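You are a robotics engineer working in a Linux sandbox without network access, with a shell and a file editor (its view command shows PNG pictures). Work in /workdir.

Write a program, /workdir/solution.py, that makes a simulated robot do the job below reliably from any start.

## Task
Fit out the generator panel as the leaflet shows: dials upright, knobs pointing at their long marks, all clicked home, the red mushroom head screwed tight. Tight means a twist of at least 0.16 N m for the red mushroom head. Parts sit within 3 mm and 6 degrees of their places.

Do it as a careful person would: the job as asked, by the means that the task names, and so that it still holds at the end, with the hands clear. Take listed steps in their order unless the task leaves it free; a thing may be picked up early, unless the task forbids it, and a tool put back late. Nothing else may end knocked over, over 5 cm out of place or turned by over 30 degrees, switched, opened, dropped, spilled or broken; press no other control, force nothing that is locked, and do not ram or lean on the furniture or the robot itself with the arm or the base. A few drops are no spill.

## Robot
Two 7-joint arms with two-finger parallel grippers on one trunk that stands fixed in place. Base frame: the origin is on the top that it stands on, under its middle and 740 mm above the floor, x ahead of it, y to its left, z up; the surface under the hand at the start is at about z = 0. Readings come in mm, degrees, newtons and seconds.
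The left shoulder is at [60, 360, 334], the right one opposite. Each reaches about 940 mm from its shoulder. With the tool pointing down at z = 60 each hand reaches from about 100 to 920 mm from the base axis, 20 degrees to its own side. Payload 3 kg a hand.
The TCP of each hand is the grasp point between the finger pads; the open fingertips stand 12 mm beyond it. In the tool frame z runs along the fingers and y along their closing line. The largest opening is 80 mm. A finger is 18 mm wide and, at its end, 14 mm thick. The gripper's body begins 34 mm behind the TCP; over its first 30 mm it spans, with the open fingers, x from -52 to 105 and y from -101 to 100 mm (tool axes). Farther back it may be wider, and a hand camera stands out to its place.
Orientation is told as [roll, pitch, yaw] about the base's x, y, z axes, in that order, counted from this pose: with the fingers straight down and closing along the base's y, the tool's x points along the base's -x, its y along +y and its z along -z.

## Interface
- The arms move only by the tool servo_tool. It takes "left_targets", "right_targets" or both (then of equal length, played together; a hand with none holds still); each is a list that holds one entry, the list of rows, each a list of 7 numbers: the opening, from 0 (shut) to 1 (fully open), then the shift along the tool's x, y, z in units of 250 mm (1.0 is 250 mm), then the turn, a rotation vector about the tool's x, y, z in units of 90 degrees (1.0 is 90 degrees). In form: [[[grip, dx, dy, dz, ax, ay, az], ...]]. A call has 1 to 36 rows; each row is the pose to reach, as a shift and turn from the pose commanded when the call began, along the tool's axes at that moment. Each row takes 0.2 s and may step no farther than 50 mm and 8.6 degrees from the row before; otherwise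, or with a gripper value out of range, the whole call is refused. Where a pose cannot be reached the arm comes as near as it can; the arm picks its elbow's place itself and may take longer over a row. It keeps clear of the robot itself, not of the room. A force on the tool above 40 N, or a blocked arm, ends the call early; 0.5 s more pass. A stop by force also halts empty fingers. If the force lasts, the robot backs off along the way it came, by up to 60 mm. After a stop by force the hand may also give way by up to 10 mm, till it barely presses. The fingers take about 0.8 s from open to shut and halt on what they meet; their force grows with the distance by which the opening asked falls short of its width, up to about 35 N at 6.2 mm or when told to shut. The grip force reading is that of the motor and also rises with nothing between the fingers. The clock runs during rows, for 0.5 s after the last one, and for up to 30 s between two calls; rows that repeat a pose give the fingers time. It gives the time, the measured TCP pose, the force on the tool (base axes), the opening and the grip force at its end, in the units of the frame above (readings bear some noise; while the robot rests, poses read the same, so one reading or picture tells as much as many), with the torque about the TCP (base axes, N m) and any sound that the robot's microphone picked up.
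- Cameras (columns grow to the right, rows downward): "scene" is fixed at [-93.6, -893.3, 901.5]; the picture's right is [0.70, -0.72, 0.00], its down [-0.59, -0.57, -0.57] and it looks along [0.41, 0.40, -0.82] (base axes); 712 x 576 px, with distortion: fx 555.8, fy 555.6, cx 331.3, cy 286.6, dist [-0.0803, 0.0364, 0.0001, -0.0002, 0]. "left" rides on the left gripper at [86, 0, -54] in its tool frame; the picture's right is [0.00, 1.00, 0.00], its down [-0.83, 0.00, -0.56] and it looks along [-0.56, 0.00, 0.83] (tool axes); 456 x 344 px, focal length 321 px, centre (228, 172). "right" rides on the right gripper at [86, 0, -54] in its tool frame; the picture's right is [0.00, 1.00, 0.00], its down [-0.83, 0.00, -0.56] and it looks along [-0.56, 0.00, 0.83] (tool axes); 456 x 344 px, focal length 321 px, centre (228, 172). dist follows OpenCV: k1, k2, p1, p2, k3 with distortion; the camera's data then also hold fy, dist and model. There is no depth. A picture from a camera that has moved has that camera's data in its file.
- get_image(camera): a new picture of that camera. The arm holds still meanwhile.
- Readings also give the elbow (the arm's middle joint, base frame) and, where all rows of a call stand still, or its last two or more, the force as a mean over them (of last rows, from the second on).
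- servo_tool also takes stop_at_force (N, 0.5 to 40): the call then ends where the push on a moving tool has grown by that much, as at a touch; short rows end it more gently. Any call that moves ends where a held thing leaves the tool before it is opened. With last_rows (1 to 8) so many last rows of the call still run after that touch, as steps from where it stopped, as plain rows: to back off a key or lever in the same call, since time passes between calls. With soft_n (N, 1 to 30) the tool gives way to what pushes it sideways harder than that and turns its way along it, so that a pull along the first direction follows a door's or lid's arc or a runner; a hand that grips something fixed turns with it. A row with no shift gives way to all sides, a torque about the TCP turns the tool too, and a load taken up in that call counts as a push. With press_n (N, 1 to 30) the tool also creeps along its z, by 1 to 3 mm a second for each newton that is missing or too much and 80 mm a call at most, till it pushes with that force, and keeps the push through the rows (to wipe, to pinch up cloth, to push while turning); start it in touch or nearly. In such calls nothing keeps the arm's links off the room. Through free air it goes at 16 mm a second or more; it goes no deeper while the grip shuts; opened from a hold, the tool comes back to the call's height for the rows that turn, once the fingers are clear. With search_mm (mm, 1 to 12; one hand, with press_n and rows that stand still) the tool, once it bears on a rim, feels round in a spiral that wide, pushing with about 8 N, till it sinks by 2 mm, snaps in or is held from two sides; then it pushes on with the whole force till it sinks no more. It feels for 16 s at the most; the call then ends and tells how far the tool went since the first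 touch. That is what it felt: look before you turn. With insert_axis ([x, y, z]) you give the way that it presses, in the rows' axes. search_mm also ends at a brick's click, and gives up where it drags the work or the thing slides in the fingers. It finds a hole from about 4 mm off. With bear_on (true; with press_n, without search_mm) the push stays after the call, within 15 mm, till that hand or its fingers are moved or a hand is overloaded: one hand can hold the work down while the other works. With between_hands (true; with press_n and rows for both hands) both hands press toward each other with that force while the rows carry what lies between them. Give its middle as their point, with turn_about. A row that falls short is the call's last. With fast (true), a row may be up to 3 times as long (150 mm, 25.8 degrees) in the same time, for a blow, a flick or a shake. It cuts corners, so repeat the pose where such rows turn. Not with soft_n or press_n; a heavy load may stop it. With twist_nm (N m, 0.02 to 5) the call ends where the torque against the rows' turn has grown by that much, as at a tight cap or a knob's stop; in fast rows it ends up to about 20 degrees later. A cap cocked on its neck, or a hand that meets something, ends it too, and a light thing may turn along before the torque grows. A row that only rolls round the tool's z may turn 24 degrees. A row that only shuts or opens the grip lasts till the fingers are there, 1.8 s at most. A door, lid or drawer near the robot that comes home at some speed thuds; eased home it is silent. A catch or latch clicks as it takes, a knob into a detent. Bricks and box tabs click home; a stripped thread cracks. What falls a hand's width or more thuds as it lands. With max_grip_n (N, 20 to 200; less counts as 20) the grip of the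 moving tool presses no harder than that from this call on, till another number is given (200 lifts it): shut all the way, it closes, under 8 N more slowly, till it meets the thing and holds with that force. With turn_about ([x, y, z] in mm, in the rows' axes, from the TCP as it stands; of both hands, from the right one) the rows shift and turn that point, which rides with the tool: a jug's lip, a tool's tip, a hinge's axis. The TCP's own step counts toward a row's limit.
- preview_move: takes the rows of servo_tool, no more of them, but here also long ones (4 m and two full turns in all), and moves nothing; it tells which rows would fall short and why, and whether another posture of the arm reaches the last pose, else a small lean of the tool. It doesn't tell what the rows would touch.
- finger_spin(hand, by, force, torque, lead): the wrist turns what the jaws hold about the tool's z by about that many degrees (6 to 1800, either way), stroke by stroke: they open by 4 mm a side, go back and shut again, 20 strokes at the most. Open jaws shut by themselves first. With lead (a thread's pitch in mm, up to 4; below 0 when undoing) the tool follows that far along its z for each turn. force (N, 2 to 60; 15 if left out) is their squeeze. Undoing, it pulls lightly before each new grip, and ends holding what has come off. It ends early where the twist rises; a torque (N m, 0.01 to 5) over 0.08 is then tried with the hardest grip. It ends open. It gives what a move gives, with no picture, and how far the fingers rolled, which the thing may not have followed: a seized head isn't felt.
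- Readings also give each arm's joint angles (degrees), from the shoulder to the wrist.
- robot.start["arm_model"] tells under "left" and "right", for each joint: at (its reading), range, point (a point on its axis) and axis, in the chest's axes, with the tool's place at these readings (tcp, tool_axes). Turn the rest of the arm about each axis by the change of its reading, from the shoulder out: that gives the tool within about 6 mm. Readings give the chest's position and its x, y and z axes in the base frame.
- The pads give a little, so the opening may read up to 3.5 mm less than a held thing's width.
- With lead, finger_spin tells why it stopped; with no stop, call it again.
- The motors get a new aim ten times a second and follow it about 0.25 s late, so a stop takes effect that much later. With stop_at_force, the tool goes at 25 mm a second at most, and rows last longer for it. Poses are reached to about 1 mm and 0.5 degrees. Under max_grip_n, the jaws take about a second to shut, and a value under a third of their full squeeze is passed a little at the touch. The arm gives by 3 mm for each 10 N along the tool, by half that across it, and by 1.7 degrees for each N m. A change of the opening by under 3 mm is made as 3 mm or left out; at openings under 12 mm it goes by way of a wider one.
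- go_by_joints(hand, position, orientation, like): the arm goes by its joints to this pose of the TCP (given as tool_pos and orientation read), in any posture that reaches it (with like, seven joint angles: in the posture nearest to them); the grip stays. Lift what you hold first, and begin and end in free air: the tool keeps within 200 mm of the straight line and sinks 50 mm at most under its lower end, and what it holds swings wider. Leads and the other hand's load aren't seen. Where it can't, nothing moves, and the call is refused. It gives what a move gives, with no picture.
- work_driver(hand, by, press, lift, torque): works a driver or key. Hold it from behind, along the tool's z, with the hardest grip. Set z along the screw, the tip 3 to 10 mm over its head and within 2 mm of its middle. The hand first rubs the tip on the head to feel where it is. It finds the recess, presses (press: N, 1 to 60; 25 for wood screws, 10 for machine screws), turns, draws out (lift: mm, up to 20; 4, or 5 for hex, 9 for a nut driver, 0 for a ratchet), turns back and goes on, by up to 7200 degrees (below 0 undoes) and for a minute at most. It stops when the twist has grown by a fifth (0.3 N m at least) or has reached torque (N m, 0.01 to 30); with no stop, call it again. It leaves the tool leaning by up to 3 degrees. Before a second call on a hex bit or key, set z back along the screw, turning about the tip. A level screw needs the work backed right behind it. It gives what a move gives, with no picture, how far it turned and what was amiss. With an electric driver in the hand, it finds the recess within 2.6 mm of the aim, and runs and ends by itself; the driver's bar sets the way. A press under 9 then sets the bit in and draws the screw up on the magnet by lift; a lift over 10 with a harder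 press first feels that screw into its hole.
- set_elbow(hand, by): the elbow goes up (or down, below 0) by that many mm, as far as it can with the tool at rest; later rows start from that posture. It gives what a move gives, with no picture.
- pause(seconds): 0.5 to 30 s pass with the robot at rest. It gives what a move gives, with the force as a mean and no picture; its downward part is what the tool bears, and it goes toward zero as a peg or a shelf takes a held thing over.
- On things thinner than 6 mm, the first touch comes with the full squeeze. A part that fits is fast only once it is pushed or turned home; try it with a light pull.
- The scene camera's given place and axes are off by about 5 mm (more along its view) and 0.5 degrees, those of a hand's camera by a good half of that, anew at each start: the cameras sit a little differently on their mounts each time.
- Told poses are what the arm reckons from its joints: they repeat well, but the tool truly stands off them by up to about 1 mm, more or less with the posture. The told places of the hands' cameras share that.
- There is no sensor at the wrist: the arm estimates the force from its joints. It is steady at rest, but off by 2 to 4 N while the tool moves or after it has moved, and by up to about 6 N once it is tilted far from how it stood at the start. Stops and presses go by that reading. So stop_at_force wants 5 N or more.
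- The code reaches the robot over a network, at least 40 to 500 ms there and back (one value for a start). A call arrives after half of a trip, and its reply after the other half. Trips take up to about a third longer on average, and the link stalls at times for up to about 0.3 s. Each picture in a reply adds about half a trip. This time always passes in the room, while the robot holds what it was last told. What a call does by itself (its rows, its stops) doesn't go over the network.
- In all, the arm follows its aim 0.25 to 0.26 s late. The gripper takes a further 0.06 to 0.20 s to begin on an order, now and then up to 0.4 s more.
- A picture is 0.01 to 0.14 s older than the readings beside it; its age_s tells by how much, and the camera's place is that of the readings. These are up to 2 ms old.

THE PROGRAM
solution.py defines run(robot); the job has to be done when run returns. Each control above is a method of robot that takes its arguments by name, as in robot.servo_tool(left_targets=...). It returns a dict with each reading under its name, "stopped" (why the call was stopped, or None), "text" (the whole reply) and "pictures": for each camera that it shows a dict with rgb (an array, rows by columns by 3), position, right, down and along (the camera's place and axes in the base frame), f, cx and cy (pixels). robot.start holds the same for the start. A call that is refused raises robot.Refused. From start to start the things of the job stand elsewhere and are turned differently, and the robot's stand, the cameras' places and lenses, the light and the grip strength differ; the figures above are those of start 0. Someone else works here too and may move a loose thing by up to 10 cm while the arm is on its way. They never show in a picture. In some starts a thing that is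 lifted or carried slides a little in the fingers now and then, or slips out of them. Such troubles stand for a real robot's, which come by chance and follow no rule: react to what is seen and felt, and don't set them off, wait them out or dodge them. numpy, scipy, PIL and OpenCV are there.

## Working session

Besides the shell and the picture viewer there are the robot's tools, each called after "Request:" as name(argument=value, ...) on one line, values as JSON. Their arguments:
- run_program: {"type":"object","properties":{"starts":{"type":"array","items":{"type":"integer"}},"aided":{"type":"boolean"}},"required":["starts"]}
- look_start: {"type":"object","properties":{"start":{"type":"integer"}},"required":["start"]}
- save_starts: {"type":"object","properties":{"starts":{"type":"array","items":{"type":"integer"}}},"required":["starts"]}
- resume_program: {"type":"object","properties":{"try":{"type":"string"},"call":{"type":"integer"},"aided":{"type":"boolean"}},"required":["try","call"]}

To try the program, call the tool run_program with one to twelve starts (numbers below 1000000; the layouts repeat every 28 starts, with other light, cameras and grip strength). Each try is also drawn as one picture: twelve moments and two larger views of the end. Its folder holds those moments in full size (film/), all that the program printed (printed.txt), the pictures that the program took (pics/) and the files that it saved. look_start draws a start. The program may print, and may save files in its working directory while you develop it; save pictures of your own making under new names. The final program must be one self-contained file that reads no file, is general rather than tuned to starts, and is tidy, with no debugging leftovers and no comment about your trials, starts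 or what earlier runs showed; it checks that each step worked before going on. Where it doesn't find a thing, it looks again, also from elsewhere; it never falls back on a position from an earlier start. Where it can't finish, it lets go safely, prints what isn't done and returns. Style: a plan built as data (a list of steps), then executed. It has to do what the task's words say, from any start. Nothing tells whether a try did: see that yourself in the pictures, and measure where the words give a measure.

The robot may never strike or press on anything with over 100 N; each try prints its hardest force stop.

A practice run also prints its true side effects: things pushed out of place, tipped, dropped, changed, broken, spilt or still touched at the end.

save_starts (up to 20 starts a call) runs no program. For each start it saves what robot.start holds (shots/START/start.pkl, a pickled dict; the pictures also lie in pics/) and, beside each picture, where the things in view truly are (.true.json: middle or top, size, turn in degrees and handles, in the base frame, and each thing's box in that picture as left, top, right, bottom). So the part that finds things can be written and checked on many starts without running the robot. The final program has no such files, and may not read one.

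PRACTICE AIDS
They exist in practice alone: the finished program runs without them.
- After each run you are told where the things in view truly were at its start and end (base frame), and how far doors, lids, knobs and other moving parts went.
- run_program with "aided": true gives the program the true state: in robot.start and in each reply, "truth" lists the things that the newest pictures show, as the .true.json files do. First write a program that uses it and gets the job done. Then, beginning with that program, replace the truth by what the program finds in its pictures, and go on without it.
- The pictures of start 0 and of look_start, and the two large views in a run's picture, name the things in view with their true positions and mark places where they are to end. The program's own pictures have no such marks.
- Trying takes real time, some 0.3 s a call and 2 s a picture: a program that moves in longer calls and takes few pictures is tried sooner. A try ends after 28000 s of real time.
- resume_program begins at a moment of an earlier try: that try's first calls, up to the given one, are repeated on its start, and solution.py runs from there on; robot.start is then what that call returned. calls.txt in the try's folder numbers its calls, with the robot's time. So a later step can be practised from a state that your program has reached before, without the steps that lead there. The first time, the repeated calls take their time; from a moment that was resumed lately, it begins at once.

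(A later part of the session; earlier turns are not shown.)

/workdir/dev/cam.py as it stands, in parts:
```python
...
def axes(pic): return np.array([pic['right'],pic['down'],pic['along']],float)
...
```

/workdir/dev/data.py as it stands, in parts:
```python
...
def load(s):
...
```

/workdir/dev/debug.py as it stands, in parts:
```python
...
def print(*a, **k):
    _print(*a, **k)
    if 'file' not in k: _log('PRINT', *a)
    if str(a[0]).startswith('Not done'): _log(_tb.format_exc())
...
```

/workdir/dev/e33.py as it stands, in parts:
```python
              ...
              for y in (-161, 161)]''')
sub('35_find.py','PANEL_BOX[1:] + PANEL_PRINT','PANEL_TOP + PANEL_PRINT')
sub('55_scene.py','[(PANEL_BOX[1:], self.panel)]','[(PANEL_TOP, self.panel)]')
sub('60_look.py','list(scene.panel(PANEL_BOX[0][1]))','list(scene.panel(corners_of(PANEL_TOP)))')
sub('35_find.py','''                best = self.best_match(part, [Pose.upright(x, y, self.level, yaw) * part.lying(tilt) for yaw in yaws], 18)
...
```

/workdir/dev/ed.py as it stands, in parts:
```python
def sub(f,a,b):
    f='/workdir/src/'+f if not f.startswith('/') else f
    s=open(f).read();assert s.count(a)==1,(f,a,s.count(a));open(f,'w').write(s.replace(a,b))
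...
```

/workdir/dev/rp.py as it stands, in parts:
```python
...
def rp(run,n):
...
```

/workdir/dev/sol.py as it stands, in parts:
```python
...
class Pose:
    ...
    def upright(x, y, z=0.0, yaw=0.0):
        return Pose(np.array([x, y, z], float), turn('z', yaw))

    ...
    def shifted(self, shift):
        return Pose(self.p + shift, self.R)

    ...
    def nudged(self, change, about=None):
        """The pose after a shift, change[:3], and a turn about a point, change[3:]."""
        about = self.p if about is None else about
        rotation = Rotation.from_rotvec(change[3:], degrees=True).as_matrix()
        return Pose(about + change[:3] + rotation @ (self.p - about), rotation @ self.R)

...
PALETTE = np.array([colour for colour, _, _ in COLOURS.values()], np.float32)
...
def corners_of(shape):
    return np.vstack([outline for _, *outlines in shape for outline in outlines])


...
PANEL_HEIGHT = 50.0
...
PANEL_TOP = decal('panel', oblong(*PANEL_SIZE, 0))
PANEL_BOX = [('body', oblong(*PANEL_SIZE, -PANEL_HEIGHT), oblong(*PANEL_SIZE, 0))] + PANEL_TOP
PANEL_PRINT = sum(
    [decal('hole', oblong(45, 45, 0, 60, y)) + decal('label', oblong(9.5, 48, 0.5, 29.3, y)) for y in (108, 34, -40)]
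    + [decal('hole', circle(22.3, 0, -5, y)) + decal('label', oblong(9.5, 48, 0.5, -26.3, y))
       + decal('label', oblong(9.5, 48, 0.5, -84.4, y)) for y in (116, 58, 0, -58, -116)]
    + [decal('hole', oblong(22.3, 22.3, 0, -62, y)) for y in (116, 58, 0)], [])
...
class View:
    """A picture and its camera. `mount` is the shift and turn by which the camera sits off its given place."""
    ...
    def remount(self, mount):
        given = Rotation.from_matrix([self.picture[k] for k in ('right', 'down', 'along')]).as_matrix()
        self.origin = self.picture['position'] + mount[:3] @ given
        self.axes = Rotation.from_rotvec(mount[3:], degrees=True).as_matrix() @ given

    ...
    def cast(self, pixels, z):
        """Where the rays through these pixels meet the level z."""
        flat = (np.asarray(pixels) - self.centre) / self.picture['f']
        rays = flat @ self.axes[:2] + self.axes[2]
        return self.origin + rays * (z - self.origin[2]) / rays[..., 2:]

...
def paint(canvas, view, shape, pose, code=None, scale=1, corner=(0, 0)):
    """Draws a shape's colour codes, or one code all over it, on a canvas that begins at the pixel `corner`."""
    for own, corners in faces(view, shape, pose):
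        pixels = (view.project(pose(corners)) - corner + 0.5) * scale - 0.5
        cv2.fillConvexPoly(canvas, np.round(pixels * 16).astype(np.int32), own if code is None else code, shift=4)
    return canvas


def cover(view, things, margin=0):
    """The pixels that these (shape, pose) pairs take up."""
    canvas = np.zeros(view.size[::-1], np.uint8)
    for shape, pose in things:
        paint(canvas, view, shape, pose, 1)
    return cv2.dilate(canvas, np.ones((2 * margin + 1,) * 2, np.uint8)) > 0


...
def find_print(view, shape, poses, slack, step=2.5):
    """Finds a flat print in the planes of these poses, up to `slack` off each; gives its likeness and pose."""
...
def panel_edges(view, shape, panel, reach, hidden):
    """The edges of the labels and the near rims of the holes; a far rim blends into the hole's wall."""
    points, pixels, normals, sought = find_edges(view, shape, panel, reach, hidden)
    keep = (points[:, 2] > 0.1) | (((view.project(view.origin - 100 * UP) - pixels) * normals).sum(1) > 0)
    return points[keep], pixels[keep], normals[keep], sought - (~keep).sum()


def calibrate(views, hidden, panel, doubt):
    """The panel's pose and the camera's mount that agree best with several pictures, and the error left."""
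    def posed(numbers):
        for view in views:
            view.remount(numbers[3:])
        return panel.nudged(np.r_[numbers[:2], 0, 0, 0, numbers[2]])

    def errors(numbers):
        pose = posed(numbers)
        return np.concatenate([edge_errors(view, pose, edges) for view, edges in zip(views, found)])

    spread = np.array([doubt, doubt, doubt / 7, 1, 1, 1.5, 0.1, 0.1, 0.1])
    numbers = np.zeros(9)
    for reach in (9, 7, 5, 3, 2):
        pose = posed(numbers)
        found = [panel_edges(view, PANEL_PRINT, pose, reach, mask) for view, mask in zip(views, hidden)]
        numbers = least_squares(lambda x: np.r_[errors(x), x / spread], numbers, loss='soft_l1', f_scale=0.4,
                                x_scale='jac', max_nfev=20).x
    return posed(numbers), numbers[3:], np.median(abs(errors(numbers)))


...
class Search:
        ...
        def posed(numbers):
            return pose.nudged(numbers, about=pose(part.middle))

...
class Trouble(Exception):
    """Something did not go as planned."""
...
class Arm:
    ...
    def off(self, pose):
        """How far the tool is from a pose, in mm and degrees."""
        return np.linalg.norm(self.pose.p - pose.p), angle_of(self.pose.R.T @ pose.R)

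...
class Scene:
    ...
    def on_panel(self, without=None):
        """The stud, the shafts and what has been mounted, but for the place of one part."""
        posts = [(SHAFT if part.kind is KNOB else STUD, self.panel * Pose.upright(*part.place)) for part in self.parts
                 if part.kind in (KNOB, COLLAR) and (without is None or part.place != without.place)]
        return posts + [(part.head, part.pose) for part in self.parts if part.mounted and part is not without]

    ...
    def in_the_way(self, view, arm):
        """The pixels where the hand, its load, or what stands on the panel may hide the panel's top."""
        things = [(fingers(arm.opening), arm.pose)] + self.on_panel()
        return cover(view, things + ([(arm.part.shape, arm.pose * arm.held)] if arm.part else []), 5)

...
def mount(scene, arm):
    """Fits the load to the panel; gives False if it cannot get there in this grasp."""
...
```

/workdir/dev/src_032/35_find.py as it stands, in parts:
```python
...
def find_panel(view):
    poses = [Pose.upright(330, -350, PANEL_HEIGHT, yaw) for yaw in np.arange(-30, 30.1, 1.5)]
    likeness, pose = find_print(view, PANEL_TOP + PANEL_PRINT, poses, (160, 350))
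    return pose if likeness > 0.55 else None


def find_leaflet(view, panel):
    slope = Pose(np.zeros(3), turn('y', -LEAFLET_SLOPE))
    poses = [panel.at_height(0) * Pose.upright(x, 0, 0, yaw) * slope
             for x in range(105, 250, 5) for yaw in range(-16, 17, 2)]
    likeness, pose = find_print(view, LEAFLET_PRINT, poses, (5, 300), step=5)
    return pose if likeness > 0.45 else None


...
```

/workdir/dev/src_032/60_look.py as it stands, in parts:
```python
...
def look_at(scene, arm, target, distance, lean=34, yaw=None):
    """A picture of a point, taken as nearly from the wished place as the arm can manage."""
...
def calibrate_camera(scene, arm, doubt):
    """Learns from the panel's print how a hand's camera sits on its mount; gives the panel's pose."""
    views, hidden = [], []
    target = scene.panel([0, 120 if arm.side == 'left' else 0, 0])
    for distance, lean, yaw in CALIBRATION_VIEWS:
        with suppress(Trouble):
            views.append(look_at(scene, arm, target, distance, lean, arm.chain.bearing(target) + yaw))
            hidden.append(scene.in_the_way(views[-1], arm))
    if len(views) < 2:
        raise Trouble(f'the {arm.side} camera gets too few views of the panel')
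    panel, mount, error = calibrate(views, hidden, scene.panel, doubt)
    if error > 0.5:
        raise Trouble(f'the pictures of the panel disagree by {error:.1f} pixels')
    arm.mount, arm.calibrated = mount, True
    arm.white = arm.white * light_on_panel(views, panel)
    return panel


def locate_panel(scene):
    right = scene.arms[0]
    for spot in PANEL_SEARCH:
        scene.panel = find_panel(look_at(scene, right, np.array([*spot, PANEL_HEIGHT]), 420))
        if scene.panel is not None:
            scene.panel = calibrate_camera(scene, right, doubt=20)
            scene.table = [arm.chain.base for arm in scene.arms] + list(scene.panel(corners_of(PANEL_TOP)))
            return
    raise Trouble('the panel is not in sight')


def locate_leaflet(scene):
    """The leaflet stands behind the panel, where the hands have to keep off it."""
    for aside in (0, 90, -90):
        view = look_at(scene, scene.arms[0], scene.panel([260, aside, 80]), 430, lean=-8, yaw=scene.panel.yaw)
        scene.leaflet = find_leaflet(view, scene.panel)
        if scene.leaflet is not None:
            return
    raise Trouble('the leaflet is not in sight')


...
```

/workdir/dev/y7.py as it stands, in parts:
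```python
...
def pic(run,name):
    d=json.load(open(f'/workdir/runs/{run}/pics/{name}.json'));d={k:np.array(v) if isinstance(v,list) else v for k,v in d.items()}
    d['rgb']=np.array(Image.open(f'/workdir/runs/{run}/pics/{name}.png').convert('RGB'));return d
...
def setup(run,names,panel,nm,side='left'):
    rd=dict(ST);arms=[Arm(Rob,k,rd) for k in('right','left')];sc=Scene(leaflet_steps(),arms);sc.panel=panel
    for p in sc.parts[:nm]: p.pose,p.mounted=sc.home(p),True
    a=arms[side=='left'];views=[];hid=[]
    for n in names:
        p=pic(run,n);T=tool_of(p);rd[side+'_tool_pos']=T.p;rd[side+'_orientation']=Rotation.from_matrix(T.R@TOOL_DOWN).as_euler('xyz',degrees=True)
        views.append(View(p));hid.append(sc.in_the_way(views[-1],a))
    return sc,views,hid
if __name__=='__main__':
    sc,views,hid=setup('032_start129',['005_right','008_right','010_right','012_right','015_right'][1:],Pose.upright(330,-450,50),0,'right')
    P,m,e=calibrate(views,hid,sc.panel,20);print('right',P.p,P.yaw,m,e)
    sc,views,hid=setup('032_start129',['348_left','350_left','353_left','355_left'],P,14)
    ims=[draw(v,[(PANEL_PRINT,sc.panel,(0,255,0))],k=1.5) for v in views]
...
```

View /workdir/view/a.png

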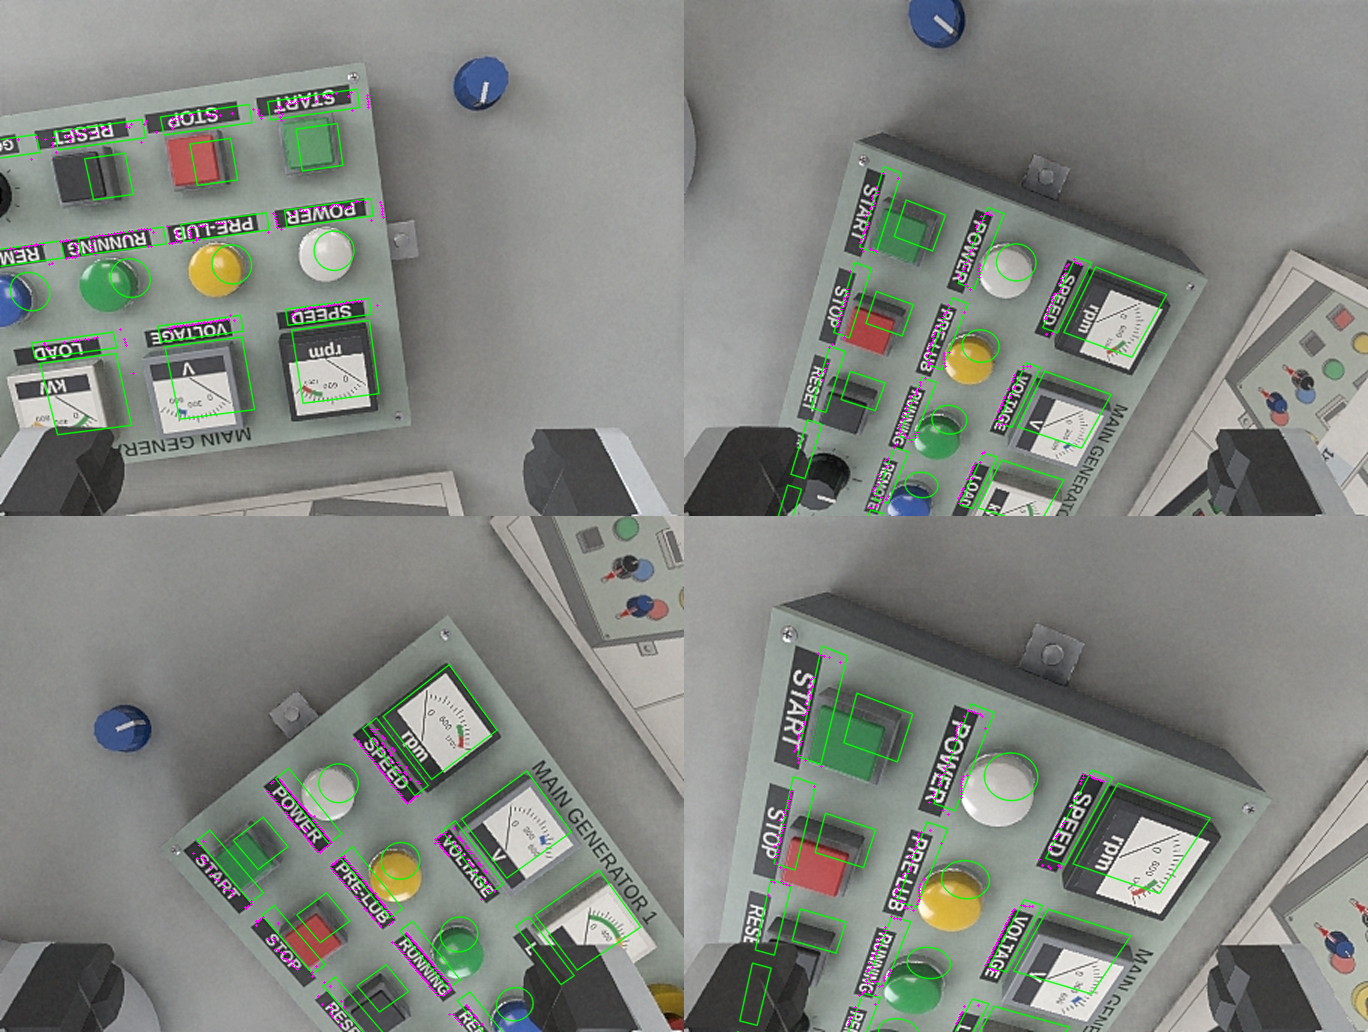

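```bash
cd /workdir/dev; cat > e34.py <<'E'
from ed import *
sub('35_find.py','''def calibrate(views, hidden, panel, doubt):''','''def roughly_seen(view, panel):
    """The pose near this one in which the panel's print best suits a picture whose camera is not yet calibrated."""
    poses = [panel.nudged(np.r_[0, 0, z, 0, 0, yaw]) for z in range(-16, 17, 4) for yaw in (-1.5, 0, 1.5)]
    return find_print(view, PANEL_TOP + PANEL_PRINT, poses, (22, 22), step=1.5)[1]


def calibrate(views, hidden, panel, doubt):''')
sub('35_find.py','''    numbers = np.zeros(9)
    for reach in (9, 7, 5, 3, 2):
        pose = posed(numbers)
        found = [panel_edges(view, PANEL_PRINT, pose, reach, mask) for view, mask in zip(views, hidden)]
        numbers = least_squares(lambda x: np.r_[errors(x), x / spread], numbers, loss='soft_l1', f_scale=0.4,
                                x_scale='jac', max_nfev=20).x
    return posed(numbers), numbers[3:], np.median(abs(errors(numbers)))
''','''    numbers, poses = np.zeros(9), [roughly_seen(view, panel) for view in views]
    for reach in (4, 4, 3, 2, 2):
        found = [panel_edges(view, PANEL_PRINT, pose, reach, mask) for view, pose, mask in zip(views, poses, hidden)]
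        numbers = least_squares(lambda x: np.r_[errors(x), x / spread], numbers, loss='soft_l1', f_scale=0.4,
                                x_scale='jac', max_nfev=20).x
        poses = [posed(numbers)] * len(views)
    return poses[0], numbers[3:], np.median(abs(errors(numbers)))
''')
E
python3 e34.py; cd ..; cat src/*.py > dev/sol.py; cd dev; cat > y8.py <<'E'
import sys,os,time,importlib.util
from y7 import *
os.system('cat src_032/*.py > /tmp/old_sol.py')
sp=importlib.util.spec_from_file_location('old_sol','/tmp/old_sol.py');old=importlib.util.module_from_spec(sp);sys.modules['old_sol']=old;sp.loader.exec_module(old)
rng=np.random.default_rng(1)
def perturb(p,m):
    v=View(p,m);q=dict(p);q['position']=v.origin;q['right'],q['down'],q['along']=v.axes;return q
sets=[]
for r in sorted(glob.glob('/workdir/runs/030*')+glob.glob('/workdir/runs/029*'))[int(sys.argv[1])::2]:
    fs=sorted(glob.glob(r+'/p0*.pkl'));ds=[pickle.load(open(f,'rb')) for f in fs]
    L=[f for f,d in zip(fs,ds) if d['side']=='left'][:4]
    sets.append((r[-12:],'R',fs[1:5],20))
    if len(L)==4: sets.append((r[-12:],'L',L,.7))
for name,side,fs,doubt in sets:
    out=[]
    for m in (np.zeros(6),np.r_[rng.normal(0,[2.5,2.5,4]),rng.normal(0,.35,3)]):
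        views=[];hid=[]
        for f in fs:
            sc,a,v,_=rp(None,f);views.append(View(perturb(v.picture,m)));hid.append(sc.in_the_way(views[-1],a))
        t=time.time();Pn,mn,en=calibrate(views,hid,sc.panel,doubt);t=time.time()-t
        for v in views: v.remount(np.zeros(6))
        Po,mo,eo=old.calibrate(views,hid,sc.panel,doubt)
        out.append('new %.2f old %.2f dP %.1f dm %.1f |'%(en,eo,np.linalg.norm(Pn.p-Po.p),np.linalg.norm(mn[:3]-mo[:3])))
    print(name,side,sum(p.mounted for p in sc.parts),*out,'%.0fs'%t,flush=True)
E
python3 y7.py; (python3 y8.py 0 > /tmp/b0.txt & python3 y8.py 1 > /tmp/b1.txt; wait); cat /tmp/b0.txt /tmp/b1.txt
```

```text
right [ 330.36 -450.17   50.  ] -0.5509301135570788 [ 3.36  0.21  3.1  -0.08  0.03 -0.16] 0.11486675051017523
[ 294.94 -454.96   50.  ] -1.5258027424622835 [-28.37  -3.36   0.54  -0.93  -0.59  -2.35] 0.597362942396421
/029_start52 R 0 new 0.17 old 0.17 dP 0.0 dm 0.0 | new 0.17 old 0.17 dP 0.0 dm 0.0 | 2s
/029_start54 R 0 new 0.13 old 0.13 dP 0.0 dm 0.0 | new 0.13 old 0.13 dP 0.0 dm 0.0 | 2s
/029_start54 L 13 new 0.79 old 0.14 dP 19.2 dm 42.2 | new 0.73 old 0.14 dP 19.0 dm 60.0 | 1s
/029_start58 R 0 new 0.15 old 0.15 dP 0.0 dm 0.0 | new 0.15 old 0.15 dP 0.0 dm 0.0 | 1s
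/029_start58 L 0 new 0.15 old 0.15 dP 0.0 dm 0.0 | new 0.15 old 0.26 dP 4.9 dm 17.8 | 1s
/029_start62 R 0 new 0.11 old 0.11 dP 0.0 dm 0.0 | new 0.11 old 0.11 dP 0.0 dm 0.0 | 1s
/029_start62 L 13 new 0.50 old 0.29 dP 17.6 dm 21.9 | new 0.46 old 0.31 dP 17.0 dm 20.7 | 1s
/029_start67 R 0 new 0.21 old 0.22 dP 0.0 dm 0.0 | new 0.22 old 0.22 dP 0.0 dm 0.0 | 2s
/029_start72 R 0 new 0.16 old 0.17 dP 0.0 dm 0.0 | new 0.17 old 0.17 dP 0.0 dm 0.0 | 1s
/029_start72 L 12 new 0.42 old 0.14 dP 45.4 dm 20.4 | new 0.95 old 0.14 dP 39.0 dm 28.0 | 1s
030_start113 R 0 new 0.17 old 0.17 dP 0.0 dm 0.0 | new 0.17 old 0.17 dP 0.0 dm 0.0 | 2s
030_start115 R 0 new 0.20 old 0.20 dP 0.0 dm 0.0 | new 0.20 old 0.20 dP 0.0 dm 0.0 | 1s
030_start115 L 13 new 0.51 old 0.25 dP 24.4 dm 22.3 | new 0.34 old 0.26 dP 17.3 dm 10.0 | 2s
030_start117 R 0 new 0.13 old 0.13 dP 0.0 dm 0.0 | new 0.13 old 0.13 dP 0.0 dm 0.0 | 2s
030_start117 L 13 new 0.48 old 0.25 dP 7.4 dm 60.4 | new 0.71 old 0.25 dP 16.8 dm 88.3 | 1s
030_start119 R 0 new 0.13 old 0.13 dP 0.0 dm 0.0 | new 0.13 old 0.13 dP 0.0 dm 0.0 | 2s
030_start119 L 14 new 0.13 old 0.11 dP 19.3 dm 17.6 | new 0.15 old 0.10 dP 19.0 dm 17.3 | 1s
030_start121 R 0 new 0.15 old 0.15 dP 0.0 dm 0.0 | new 0.15 old 0.15 dP 0.0 dm 0.0 | 2s
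030_start121 L 0 new 0.18 old 0.18 dP 0.0 dm 0.0 | new 0.18 old 0.18 dP 0.0 dm 0.0 | 2s
030_start123 R 0 new 0.11 old 0.11 dP 0.0 dm 0.0 | new 0.11 old 0.11 dP 0.0 dm 0.0 | 2s
030_start123 L 13 new 0.15 old 0.15 dP 28.6 dm 28.4 | new 0.63 old 0.15 dP 13.1 dm 12.2 | 2s
/029_start53 R 0 new 0.12 old 0.12 dP 0.0 dm 0.0 | new 0.12 old 0.12 dP 0.0 dm 0.0 | 3s
/029_start55 R 0 new 0.14 old 0.14 dP 0.0 dm 0.0 | new 0.14 old 0.13 dP 0.0 dm 0.0 | 2s
/029_start55 L 13 new 0.62 old 0.12 dP 7.4 dm 43.6 | new 0.51 old 0.12 dP 30.2 dm 45.9 | 2s
/029_start60 R 0 new 0.20 old 0.20 dP 0.0 dm 0.0 | new 0.21 old 0.21 dP 0.0 dm 0.0 | 2s
/029_start60 L 13 new 0.55 old 0.23 dP 32.6 dm 51.4 | new 0.47 old 0.56 dP 17.7 dm 15.2 | 1s
/029_start63 R 0 new 0.22 old 0.22 dP 0.0 dm 0.0 | new 0.22 old 0.22 dP 0.0 dm 0.0 | 1s
/029_start63 L 14 new 0.66 old 0.14 dP 14.2 dm 46.7 | new 0.42 old 0.15 dP 17.5 dm 50.4 | 1s
/029_start68 R 0 new 0.12 old 0.12 dP 0.0 dm 0.0 | new 0.11 old 0.12 dP 0.0 dm 0.0 | 1s
/029_start68 L 0 new 0.12 old 0.12 dP 0.0 dm 0.0 | new 0.12 old 0.12 dP 0.0 dm 0.0 | 1s
/029_start77 R 0 new 0.22 old 0.22 dP 0.0 dm 0.0 | new 0.22 old 0.23 dP 0.0 dm 0.0 | 2s
/029_start77 L 13 new 0.27 old 0.11 dP 23.4 dm 23.7 | new 0.25 old 0.11 dP 22.9 dm 23.4 | 2s
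030_start114 R 0 new 0.22 old 0.22 dP 0.0 dm 0.0 | new 0.22 old 0.22 dP 0.0 dm 0.0 | 2s
030_start114 L 0 new 0.25 old 0.25 dP 0.0 dm 0.0 | new 0.25 old 0.25 dP 0.0 dm 0.0 | 1s
030_start116 R 0 new 0.18 old 0.18 dP 0.0 dm 0.0 | new 0.18 old 0.18 dP 0.0 dm 0.0 | 1s
030_start116 L 13 new 0.31 old 0.12 dP 14.3 dm 53.8 | new 0.61 old 0.12 dP 18.7 dm 58.3 | 1s
030_start118 R 0 new 0.11 old 0.11 dP 0.0 dm 0.0 | new 0.11 old 0.11 dP 0.0 dm 0.0 | 2s
030_start118 L 13 new 0.63 old 0.12 dP 23.3 dm 13.3 | new 0.60 old 0.12 dP 22.6 dm 12.8 | 1s
030_start120 R 0 new 0.12 old 0.12 dP 0.0 dm 0.0 | new 0.12 old 0.12 dP 0.0 dm 0.0 | 2s
030_start120 L 13 new 0.28 old 0.14 dP 42.6 dm 42.3 | new 0.64 old 0.15 dP 18.5 dm 96.0 | 1s
030_start122 R 0 new 0.17 old 0.17 dP 0.0 dm 0.0 | new 0.17 old 0.17 dP 0.0 dm 0.0 | 2s
030_start124 R 0 new 0.12 old 0.12 dP 0.0 dm 0.0 | new 0.12 old 0.12 dP 0.0 dm 0.0 | 2s
030_start124 L 0 new 0.22 old 0.21 dP 0.0 dm 0.0 | new 0.22 old 0.21 dP 0.0 dm 0.0 | 1s
```

```bash
cd /workdir/dev; cat > y9.py <<'E'
import sys,os,time
from y7 import *
import sol
rng=np.random.default_rng(1)
def perturb(p,m):
    v=View(p,m);q=dict(p);q['position']=v.origin;q['right'],q['down'],q['along']=v.axes;return q
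def rough(view,panel,sc):
    best=(-1,None)
    things=[(PANEL_BOX+PANEL_PRINT,panel)]+sc.on_panel()
    pad=24
    def sharp(im): return cv2.GaussianBlur(im,(0,0),2)-cv2.GaussianBlur(im,(0,0),12)
    seen=sharp(view.image)
    for z in range(-12,13,4):
        codes=np.zeros(view.size[::-1],np.uint8)
        for shape,pose in things: paint(codes,view,shape,pose.shifted(z*view.axes[2]))
        drawn=sharp(PALETTE[codes])*cover(view,[(PANEL_BOX,panel)],3)[...,None]
        _,like,_,place=cv2.minMaxLoc(cv2.matchTemplate(seen,drawn[pad:-pad,pad:-pad],cv2.TM_CCORR_NORMED))
        if like>best[0]:
            depth=(view.cast(view.centre,PANEL_HEIGHT)-view.origin)@view.axes[2]
            best=(like,panel.shifted(np.r_[np.subtract(place,pad)*depth/view.picture['f'],z]@view.axes))
    return best[1]
sets=[]
for r in sorted(glob.glob('/workdir/runs/030*')+glob.glob('/workdir/runs/029*'))[int(sys.argv[1])::2]:
    fs=sorted(glob.glob(r+'/p0*.pkl'));ds=[pickle.load(open(f,'rb')) for f in fs]
    L=[f for f,d in zip(fs,ds) if d['side']=='left']
    sets.append((r[-12:],'R',fs[1:5],20,ds[5]['mount']))
    if len(L)>4: sets.append((r[-12:],'L',L[:4],.7,pickle.load(open(L[4],'rb'))['mount']))
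for name,side,fs,doubt,m0 in sets:
    out=[]
    for m in (np.zeros(6),*[np.r_[rng.normal(0,[2.5,2.5,3.5]),rng.normal(0,.35,3)] for _ in range(2)]):
        views=[];hid=[]
        for f in fs:
            sc,a,v,_=rp(None,f);views.append(View(perturb(v.picture,m)));hid.append(sc.in_the_way(views[-1],a))
        sol.roughly_seen=lambda v,p:rough(v,p,sc)
        t=time.time();Pn,mn,en=calibrate(views,hid,sc.panel,doubt);t=time.time()-t
        out.append('%.2f dm %.1f |'%(en,np.linalg.norm(mn[:3]+m[:3]-m0[:3])))
    print(name,side,sum(p.mounted for p in sc.parts),*out,'%.0fs'%t,flush=True)
if sys.argv[1]=='0':
    sc,views,hid=setup('032_start129',['348_left','350_left','353_left','355_left'],Pose.upright(330.36,-450.17,50,-.55),14)
    sol.roughly_seen=lambda v,p:rough(v,p,sc)
    P2,m,e=calibrate(views,hid,sc.panel,0.7);print(P2.p,P2.yaw,m,e)
E
(python3 y9.py 0 > /tmp/b0.txt 2>&1 & python3 y9.py 1 > /tmp/b1.txt 2>&1; wait); cat /tmp/b0.txt /tmp/b1.txt
```

```text
/029_start52 R 0 0.17 dm 0.0 | 0.17 dm 0.1 | 0.17 dm 0.0 | 2s
/029_start54 R 0 0.13 dm 0.0 | 0.13 dm 0.0 | 0.13 dm 0.1 | 2s
/029_start54 L 13 0.14 dm 0.0 | 0.19 dm 0.4 | 0.15 dm 0.3 | 2s
/029_start58 R 0 0.15 dm 0.0 | 0.15 dm 0.0 | 0.15 dm 0.0 | 2s
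/029_start58 L 0 0.15 dm 0.0 | 0.14 dm 0.1 | 0.14 dm 0.0 | 2s
/029_start62 R 0 0.11 dm 0.0 | 0.11 dm 0.0 | 0.11 dm 0.0 | 2s
/029_start62 L 13 0.29 dm 0.0 | 0.29 dm 0.2 | 0.29 dm 0.1 | 2s
/029_start67 R 0 0.22 dm 0.0 | 0.21 dm 0.0 | 0.22 dm 0.2 | 2s
/029_start72 R 0 0.17 dm 0.0 | 0.17 dm 0.1 | 0.17 dm 0.0 | 2s
/029_start72 L 12 0.14 dm 0.0 | 0.15 dm 0.2 | 0.14 dm 0.1 | 2s
030_start113 R 0 0.17 dm 0.0 | 0.17 dm 0.2 | 0.17 dm 0.1 | 2s
030_start115 R 0 0.20 dm 0.0 | 0.20 dm 0.0 | 0.20 dm 0.1 | 2s
030_start115 L 13 0.25 dm 0.0 | 0.25 dm 0.1 | 0.24 dm 0.1 | 2s
030_start117 R 0 0.13 dm 0.0 | 0.13 dm 0.1 | 0.13 dm 0.0 | 2s
030_start117 L 13 0.25 dm 0.0 | 0.26 dm 0.0 | 0.26 dm 0.3 | 2s
030_start119 R 0 0.13 dm 0.0 | 0.13 dm 0.0 | 0.13 dm 0.0 | 2s
030_start119 L 14 0.10 dm 0.0 | 0.18 dm 0.6 | 0.11 dm 0.1 | 1s
030_start121 R 0 0.15 dm 0.0 | 0.15 dm 0.1 | 0.15 dm 0.0 | 2s
030_start121 L 0 0.18 dm 0.0 | 0.18 dm 0.0 | 0.17 dm 0.0 | 2s
030_start123 R 0 0.11 dm 0.0 | 0.11 dm 0.1 | 0.11 dm 0.0 | 2s
030_start123 L 13 0.15 dm 0.0 | 0.15 dm 0.2 | 0.15 dm 0.1 | 2s
[ 330.78 -450.02   50.  ] 0.6971583273014348 [ 1.46 -2.    8.59 -0.21 -0.46  0.75] 0.13982846131289564
/029_start53 R 0 0.12 dm 0.0 | 0.12 dm 0.0 | 0.12 dm 0.0 | 2s
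/029_start55 R 0 0.14 dm 0.0 | 0.14 dm 0.0 | 0.14 dm 0.0 | 2s
/029_start55 L 13 0.12 dm 0.0 | 0.16 dm 0.2 | 0.12 dm 0.1 | 2s
/029_start60 R 0 0.20 dm 0.0 | 0.20 dm 0.0 | 0.20 dm 0.1 | 2s
/029_start60 L 13 0.23 dm 0.0 | 0.23 dm 0.1 | 0.23 dm 0.1 | 1s
/029_start63 R 0 0.22 dm 0.0 | 0.22 dm 0.1 | 0.22 dm 0.1 | 2s
/029_start63 L 14 0.15 dm 0.0 | 0.14 dm 0.1 | 0.14 dm 0.2 | 2s
/029_start68 R 0 0.12 dm 0.0 | 0.12 dm 0.0 | 0.11 dm 0.1 | 2s
/029_start68 L 0 0.12 dm 0.0 | 0.12 dm 0.0 | 0.12 dm 0.1 | 2s
/029_start77 R 0 0.22 dm 0.0 | 0.22 dm 0.0 | 0.22 dm 0.0 | 2s
/029_start77 L 13 0.11 dm 0.0 | 0.11 dm 0.3 | 0.11 dm 0.1 | 2s
030_start114 R 0 0.22 dm 0.0 | 0.22 dm 0.0 | 0.22 dm 0.1 | 2s
030_start114 L 0 0.25 dm 0.0 | 0.25 dm 0.1 | 0.25 dm 0.1 | 2s
030_start116 R 0 0.18 dm 0.0 | 0.18 dm 0.0 | 0.18 dm 0.1 | 2s
030_start116 L 13 0.12 dm 0.0 | 0.12 dm 0.0 | 0.12 dm 0.2 | 1s
030_start118 R 0 0.11 dm 0.0 | 0.11 dm 0.1 | 0.10 dm 0.0 | 2s
030_start118 L 13 0.12 dm 0.0 | 0.16 dm 0.4 | 0.14 dm 0.0 | 2s
030_start120 R 0 0.12 dm 0.0 | 0.12 dm 0.1 | 0.12 dm 0.1 | 2s
030_start120 L 13 0.14 dm 0.0 | 0.15 dm 0.1 | 0.15 dm 0.1 | 2s
030_start122 R 0 0.17 dm 0.0 | 0.17 dm 0.1 | 0.17 dm 0.0 | 2s
030_start124 R 0 0.12 dm 0.0 | 0.12 dm 0.0 | 0.12 dm 0.0 | 2s
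030_start124 L 0 0.22 dm 0.0 | 0.22 dm 0.1 | 0.21 dm 0.1 | 1s
```

```bash
cd /workdir/dev; cat > e35.py <<'E'
from ed import *
s=open('/workdir/src/35_find.py').read()
a=s.index('def roughly_seen');b=s.index('def calibrate(')
s=s[:a]+'''def roughly_seen(view, panel, on_panel, slack=24):
    """Where the panel, with what stands on it, seems to be to a camera that is up to `slack` pixels off."""
    def detail(image):
        return cv2.GaussianBlur(image, (0, 0), 2) - cv2.GaussianBlur(image, (0, 0), 12)

    seen, within = detail(view.image), cover(view, [(PANEL_BOX, panel)], 3)[..., None]
    pixel = (view.cast(view.centre, PANEL_HEIGHT) - view.origin) @ view.axes[2] / view.picture['f']
    matches = []
    for farther in range(-12, 13, 4):
        codes = np.zeros(view.size[::-1], np.uint8)
        for shape, pose in [(PANEL_BOX + PANEL_PRINT, panel)] + on_panel:
            paint(codes, view, shape, pose.shifted(farther * view.axes[2]))
        drawn = (detail(PALETTE[codes]) * within)[slack:-slack, slack:-slack]
        _, likeness, _, place = cv2.minMaxLoc(cv2.matchTemplate(seen, drawn, cv2.TM_CCORR_NORMED))
        matches.append((likeness, *np.subtract(place, slack) * pixel, farther))
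    return panel.shifted(max(matches)[1:] @ view.axes)


'''+s[b:]
open('/workdir/src/35_find.py','w').write(s)
sub('35_find.py','def calibrate(views, hidden, panel, doubt):','def calibrate(views, hidden, panel, on_panel, doubt):')
sub('35_find.py','[roughly_seen(view, panel) for view in views]','[roughly_seen(view, panel, on_panel) for view in views]')
sub('60_look.py','''    panel, mount, error = calibrate(views, hidden, scene.panel, doubt)
    if error > 0.5:
        raise Trouble(f'the pictures of the panel disagree by {error:.1f} pixels')
''','''    panel, mount, error = calibrate(views, hidden, scene.panel, scene.on_panel(), doubt)
    if error > 0.5 or np.linalg.norm(mount[:3]) > 18:
        raise Trouble(f'the {arm.side} pictures of the panel do not agree with each other')
''')
sub('60_look.py','''        scene.panel = find_panel(look_at(scene, right, np.array([*spot, PANEL_HEIGHT]), 420))
        if scene.panel is not None:
            scene.panel = calibrate_camera(scene, right, doubt=20)
            scene.table = [arm.chain.base for arm in scene.arms] + list(scene.panel(corners_of(PANEL_TOP)))
            return
    raise Trouble('the panel is not in sight')
''','''        with suppress(Trouble):
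            scene.panel = find_panel(look_at(scene, right, np.array([*spot, PANEL_HEIGHT]), 420))
            if scene.panel is not None:
                scene.panel = calibrate_camera(scene, right, doubt=20)
                scene.table = [arm.chain.base for arm in scene.arms] + list(scene.panel(corners_of(PANEL_TOP)))
                return
    raise Trouble('no picture shows the panel clearly')
''')
sub('60_look.py','''        view = look_at(scene, scene.arms[0], scene.panel([260, aside, 80]), 430, lean=-8, yaw=scene.panel.yaw)
        scene.leaflet = find_leaflet(view, scene.panel)
''','''        with suppress(Trouble):
            view = look_at(scene, scene.arms[0], scene.panel([260, aside, 80]), 430, lean=-8, yaw=scene.panel.yaw)
            scene.leaflet = find_leaflet(view, scene.panel)
''')
E
python3 e35.py; cd ..; ./build.sh; awk 'length>120 {print FILENAME": "FNR}' src/*.py; cd dev; cat > y10.py <<'E'
from y7 import *
sc,views,hid=setup('032_start129',['348_left','350_left','353_left','355_left'],Pose.upright(330.36,-450.17,50,-.55),14)
P2,m,e=calibrate(views,hid,sc.panel,sc.on_panel(),0.7);print(P2.p,P2.yaw,m,e)
import os
for r in sorted(glob.glob('/workdir/runs/032*')):
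    r=os.path.basename(r);R=[os.path.basename(f)[:-4] for f in sorted(glob.glob(f'/workdir/runs/{r}/pics/*_right.png'))][1:6]
    P=find_panel(View(pic(r,R[0])));sc,views,hid=setup(r,R[1:],P,0,'right')
    P2,m,e=calibrate(views,hid,sc.panel,sc.on_panel(),20);print(r,(P.p-P2.p).round(),P2.p.round(1),round(P2.yaw,2),m.round(1),round(e,2))
E
python3 y10.py
```

```text
[ 330.78 -450.02   50.  ] 0.6971583273014348 [ 1.46 -2.    8.59 -0.21 -0.46  0.75] 0.13982846131289564
032_start125 [1. 3. 0.] [ 329.5 -450.2   50. ] -0.52 [-3.1 -0.1  4.2 -0.1  0.2 -0.2] 0.26
032_start126 [ 0. -3.  0.] [ 329.7 -349.9   50. ] -0.2 [ 2.3 -1.4  3.1 -0.1  0.1  0. ] 0.24
032_start127 [-7.  0.  0.] [ 329.6 -450.    50. ] 0.05 [-1.3  4.5  2.5  0.2 -0.2  0.3] 0.29
032_start128 [ 4. -0.  0.] [ 328.8 -249.8   50. ] -0.15 [ 1.5 -1.2 -3.1 -0.2  0.3  0. ] 0.13
032_start129 [-0. -5.  0.] [ 330.4 -450.2   50. ] -0.55 [ 3.4  0.2  3.1 -0.1  0.  -0.2] 0.11
032_start130 [-2. -3.  0.] [ 329.3 -349.8   50. ] -0.37 [ 2.7  0.4 -4.9  0.1 -0.  -0.2] 0.12
032_start131 [-4.  2.  0.] [ 329.2 -449.3   50. ] -0.13 [-1.3  3.3 -3.7 -0.2  0.  -0.1] 0.15
032_start132 [-0. -0.  0.] [ 330.4 -349.9   50. ] 0.73 [-0.1 -1.7 -3.3  0.  -0.1  0.1] 0.12
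032_start133 [-1. -7.  0.] [ 330.6 -450.7   50. ] 0.47 [ 0.5  1.2  8.3 -0.3 -0.5  0.2] 0.27
032_start134 [ 1. -0.  0.] [ 329.4 -449.8   50. ] 0.09 [-1.6 -0.1  0.9 -0.2 -0.2  0.1] 0.2
032_start135 [ 2. -0.  0.] [ 330.9 -449.7   50. ] -0.05 [ 0.8  1.4 -3.7 -0.4 -0.1 -0. ] 0.13
032_start136 [-0.  0.  0.] [ 330.2 -450.2   50. ] -0.52 [ 2.2 -1.2  0.6  0.1  0.4 -0.6] 0.12
```

```bash
cd /workdir; cp -r src dev/src_033; md5sum solution.py
```

```text
99ed5fdc1723d023878c7d0f0a253941  solution.py
```

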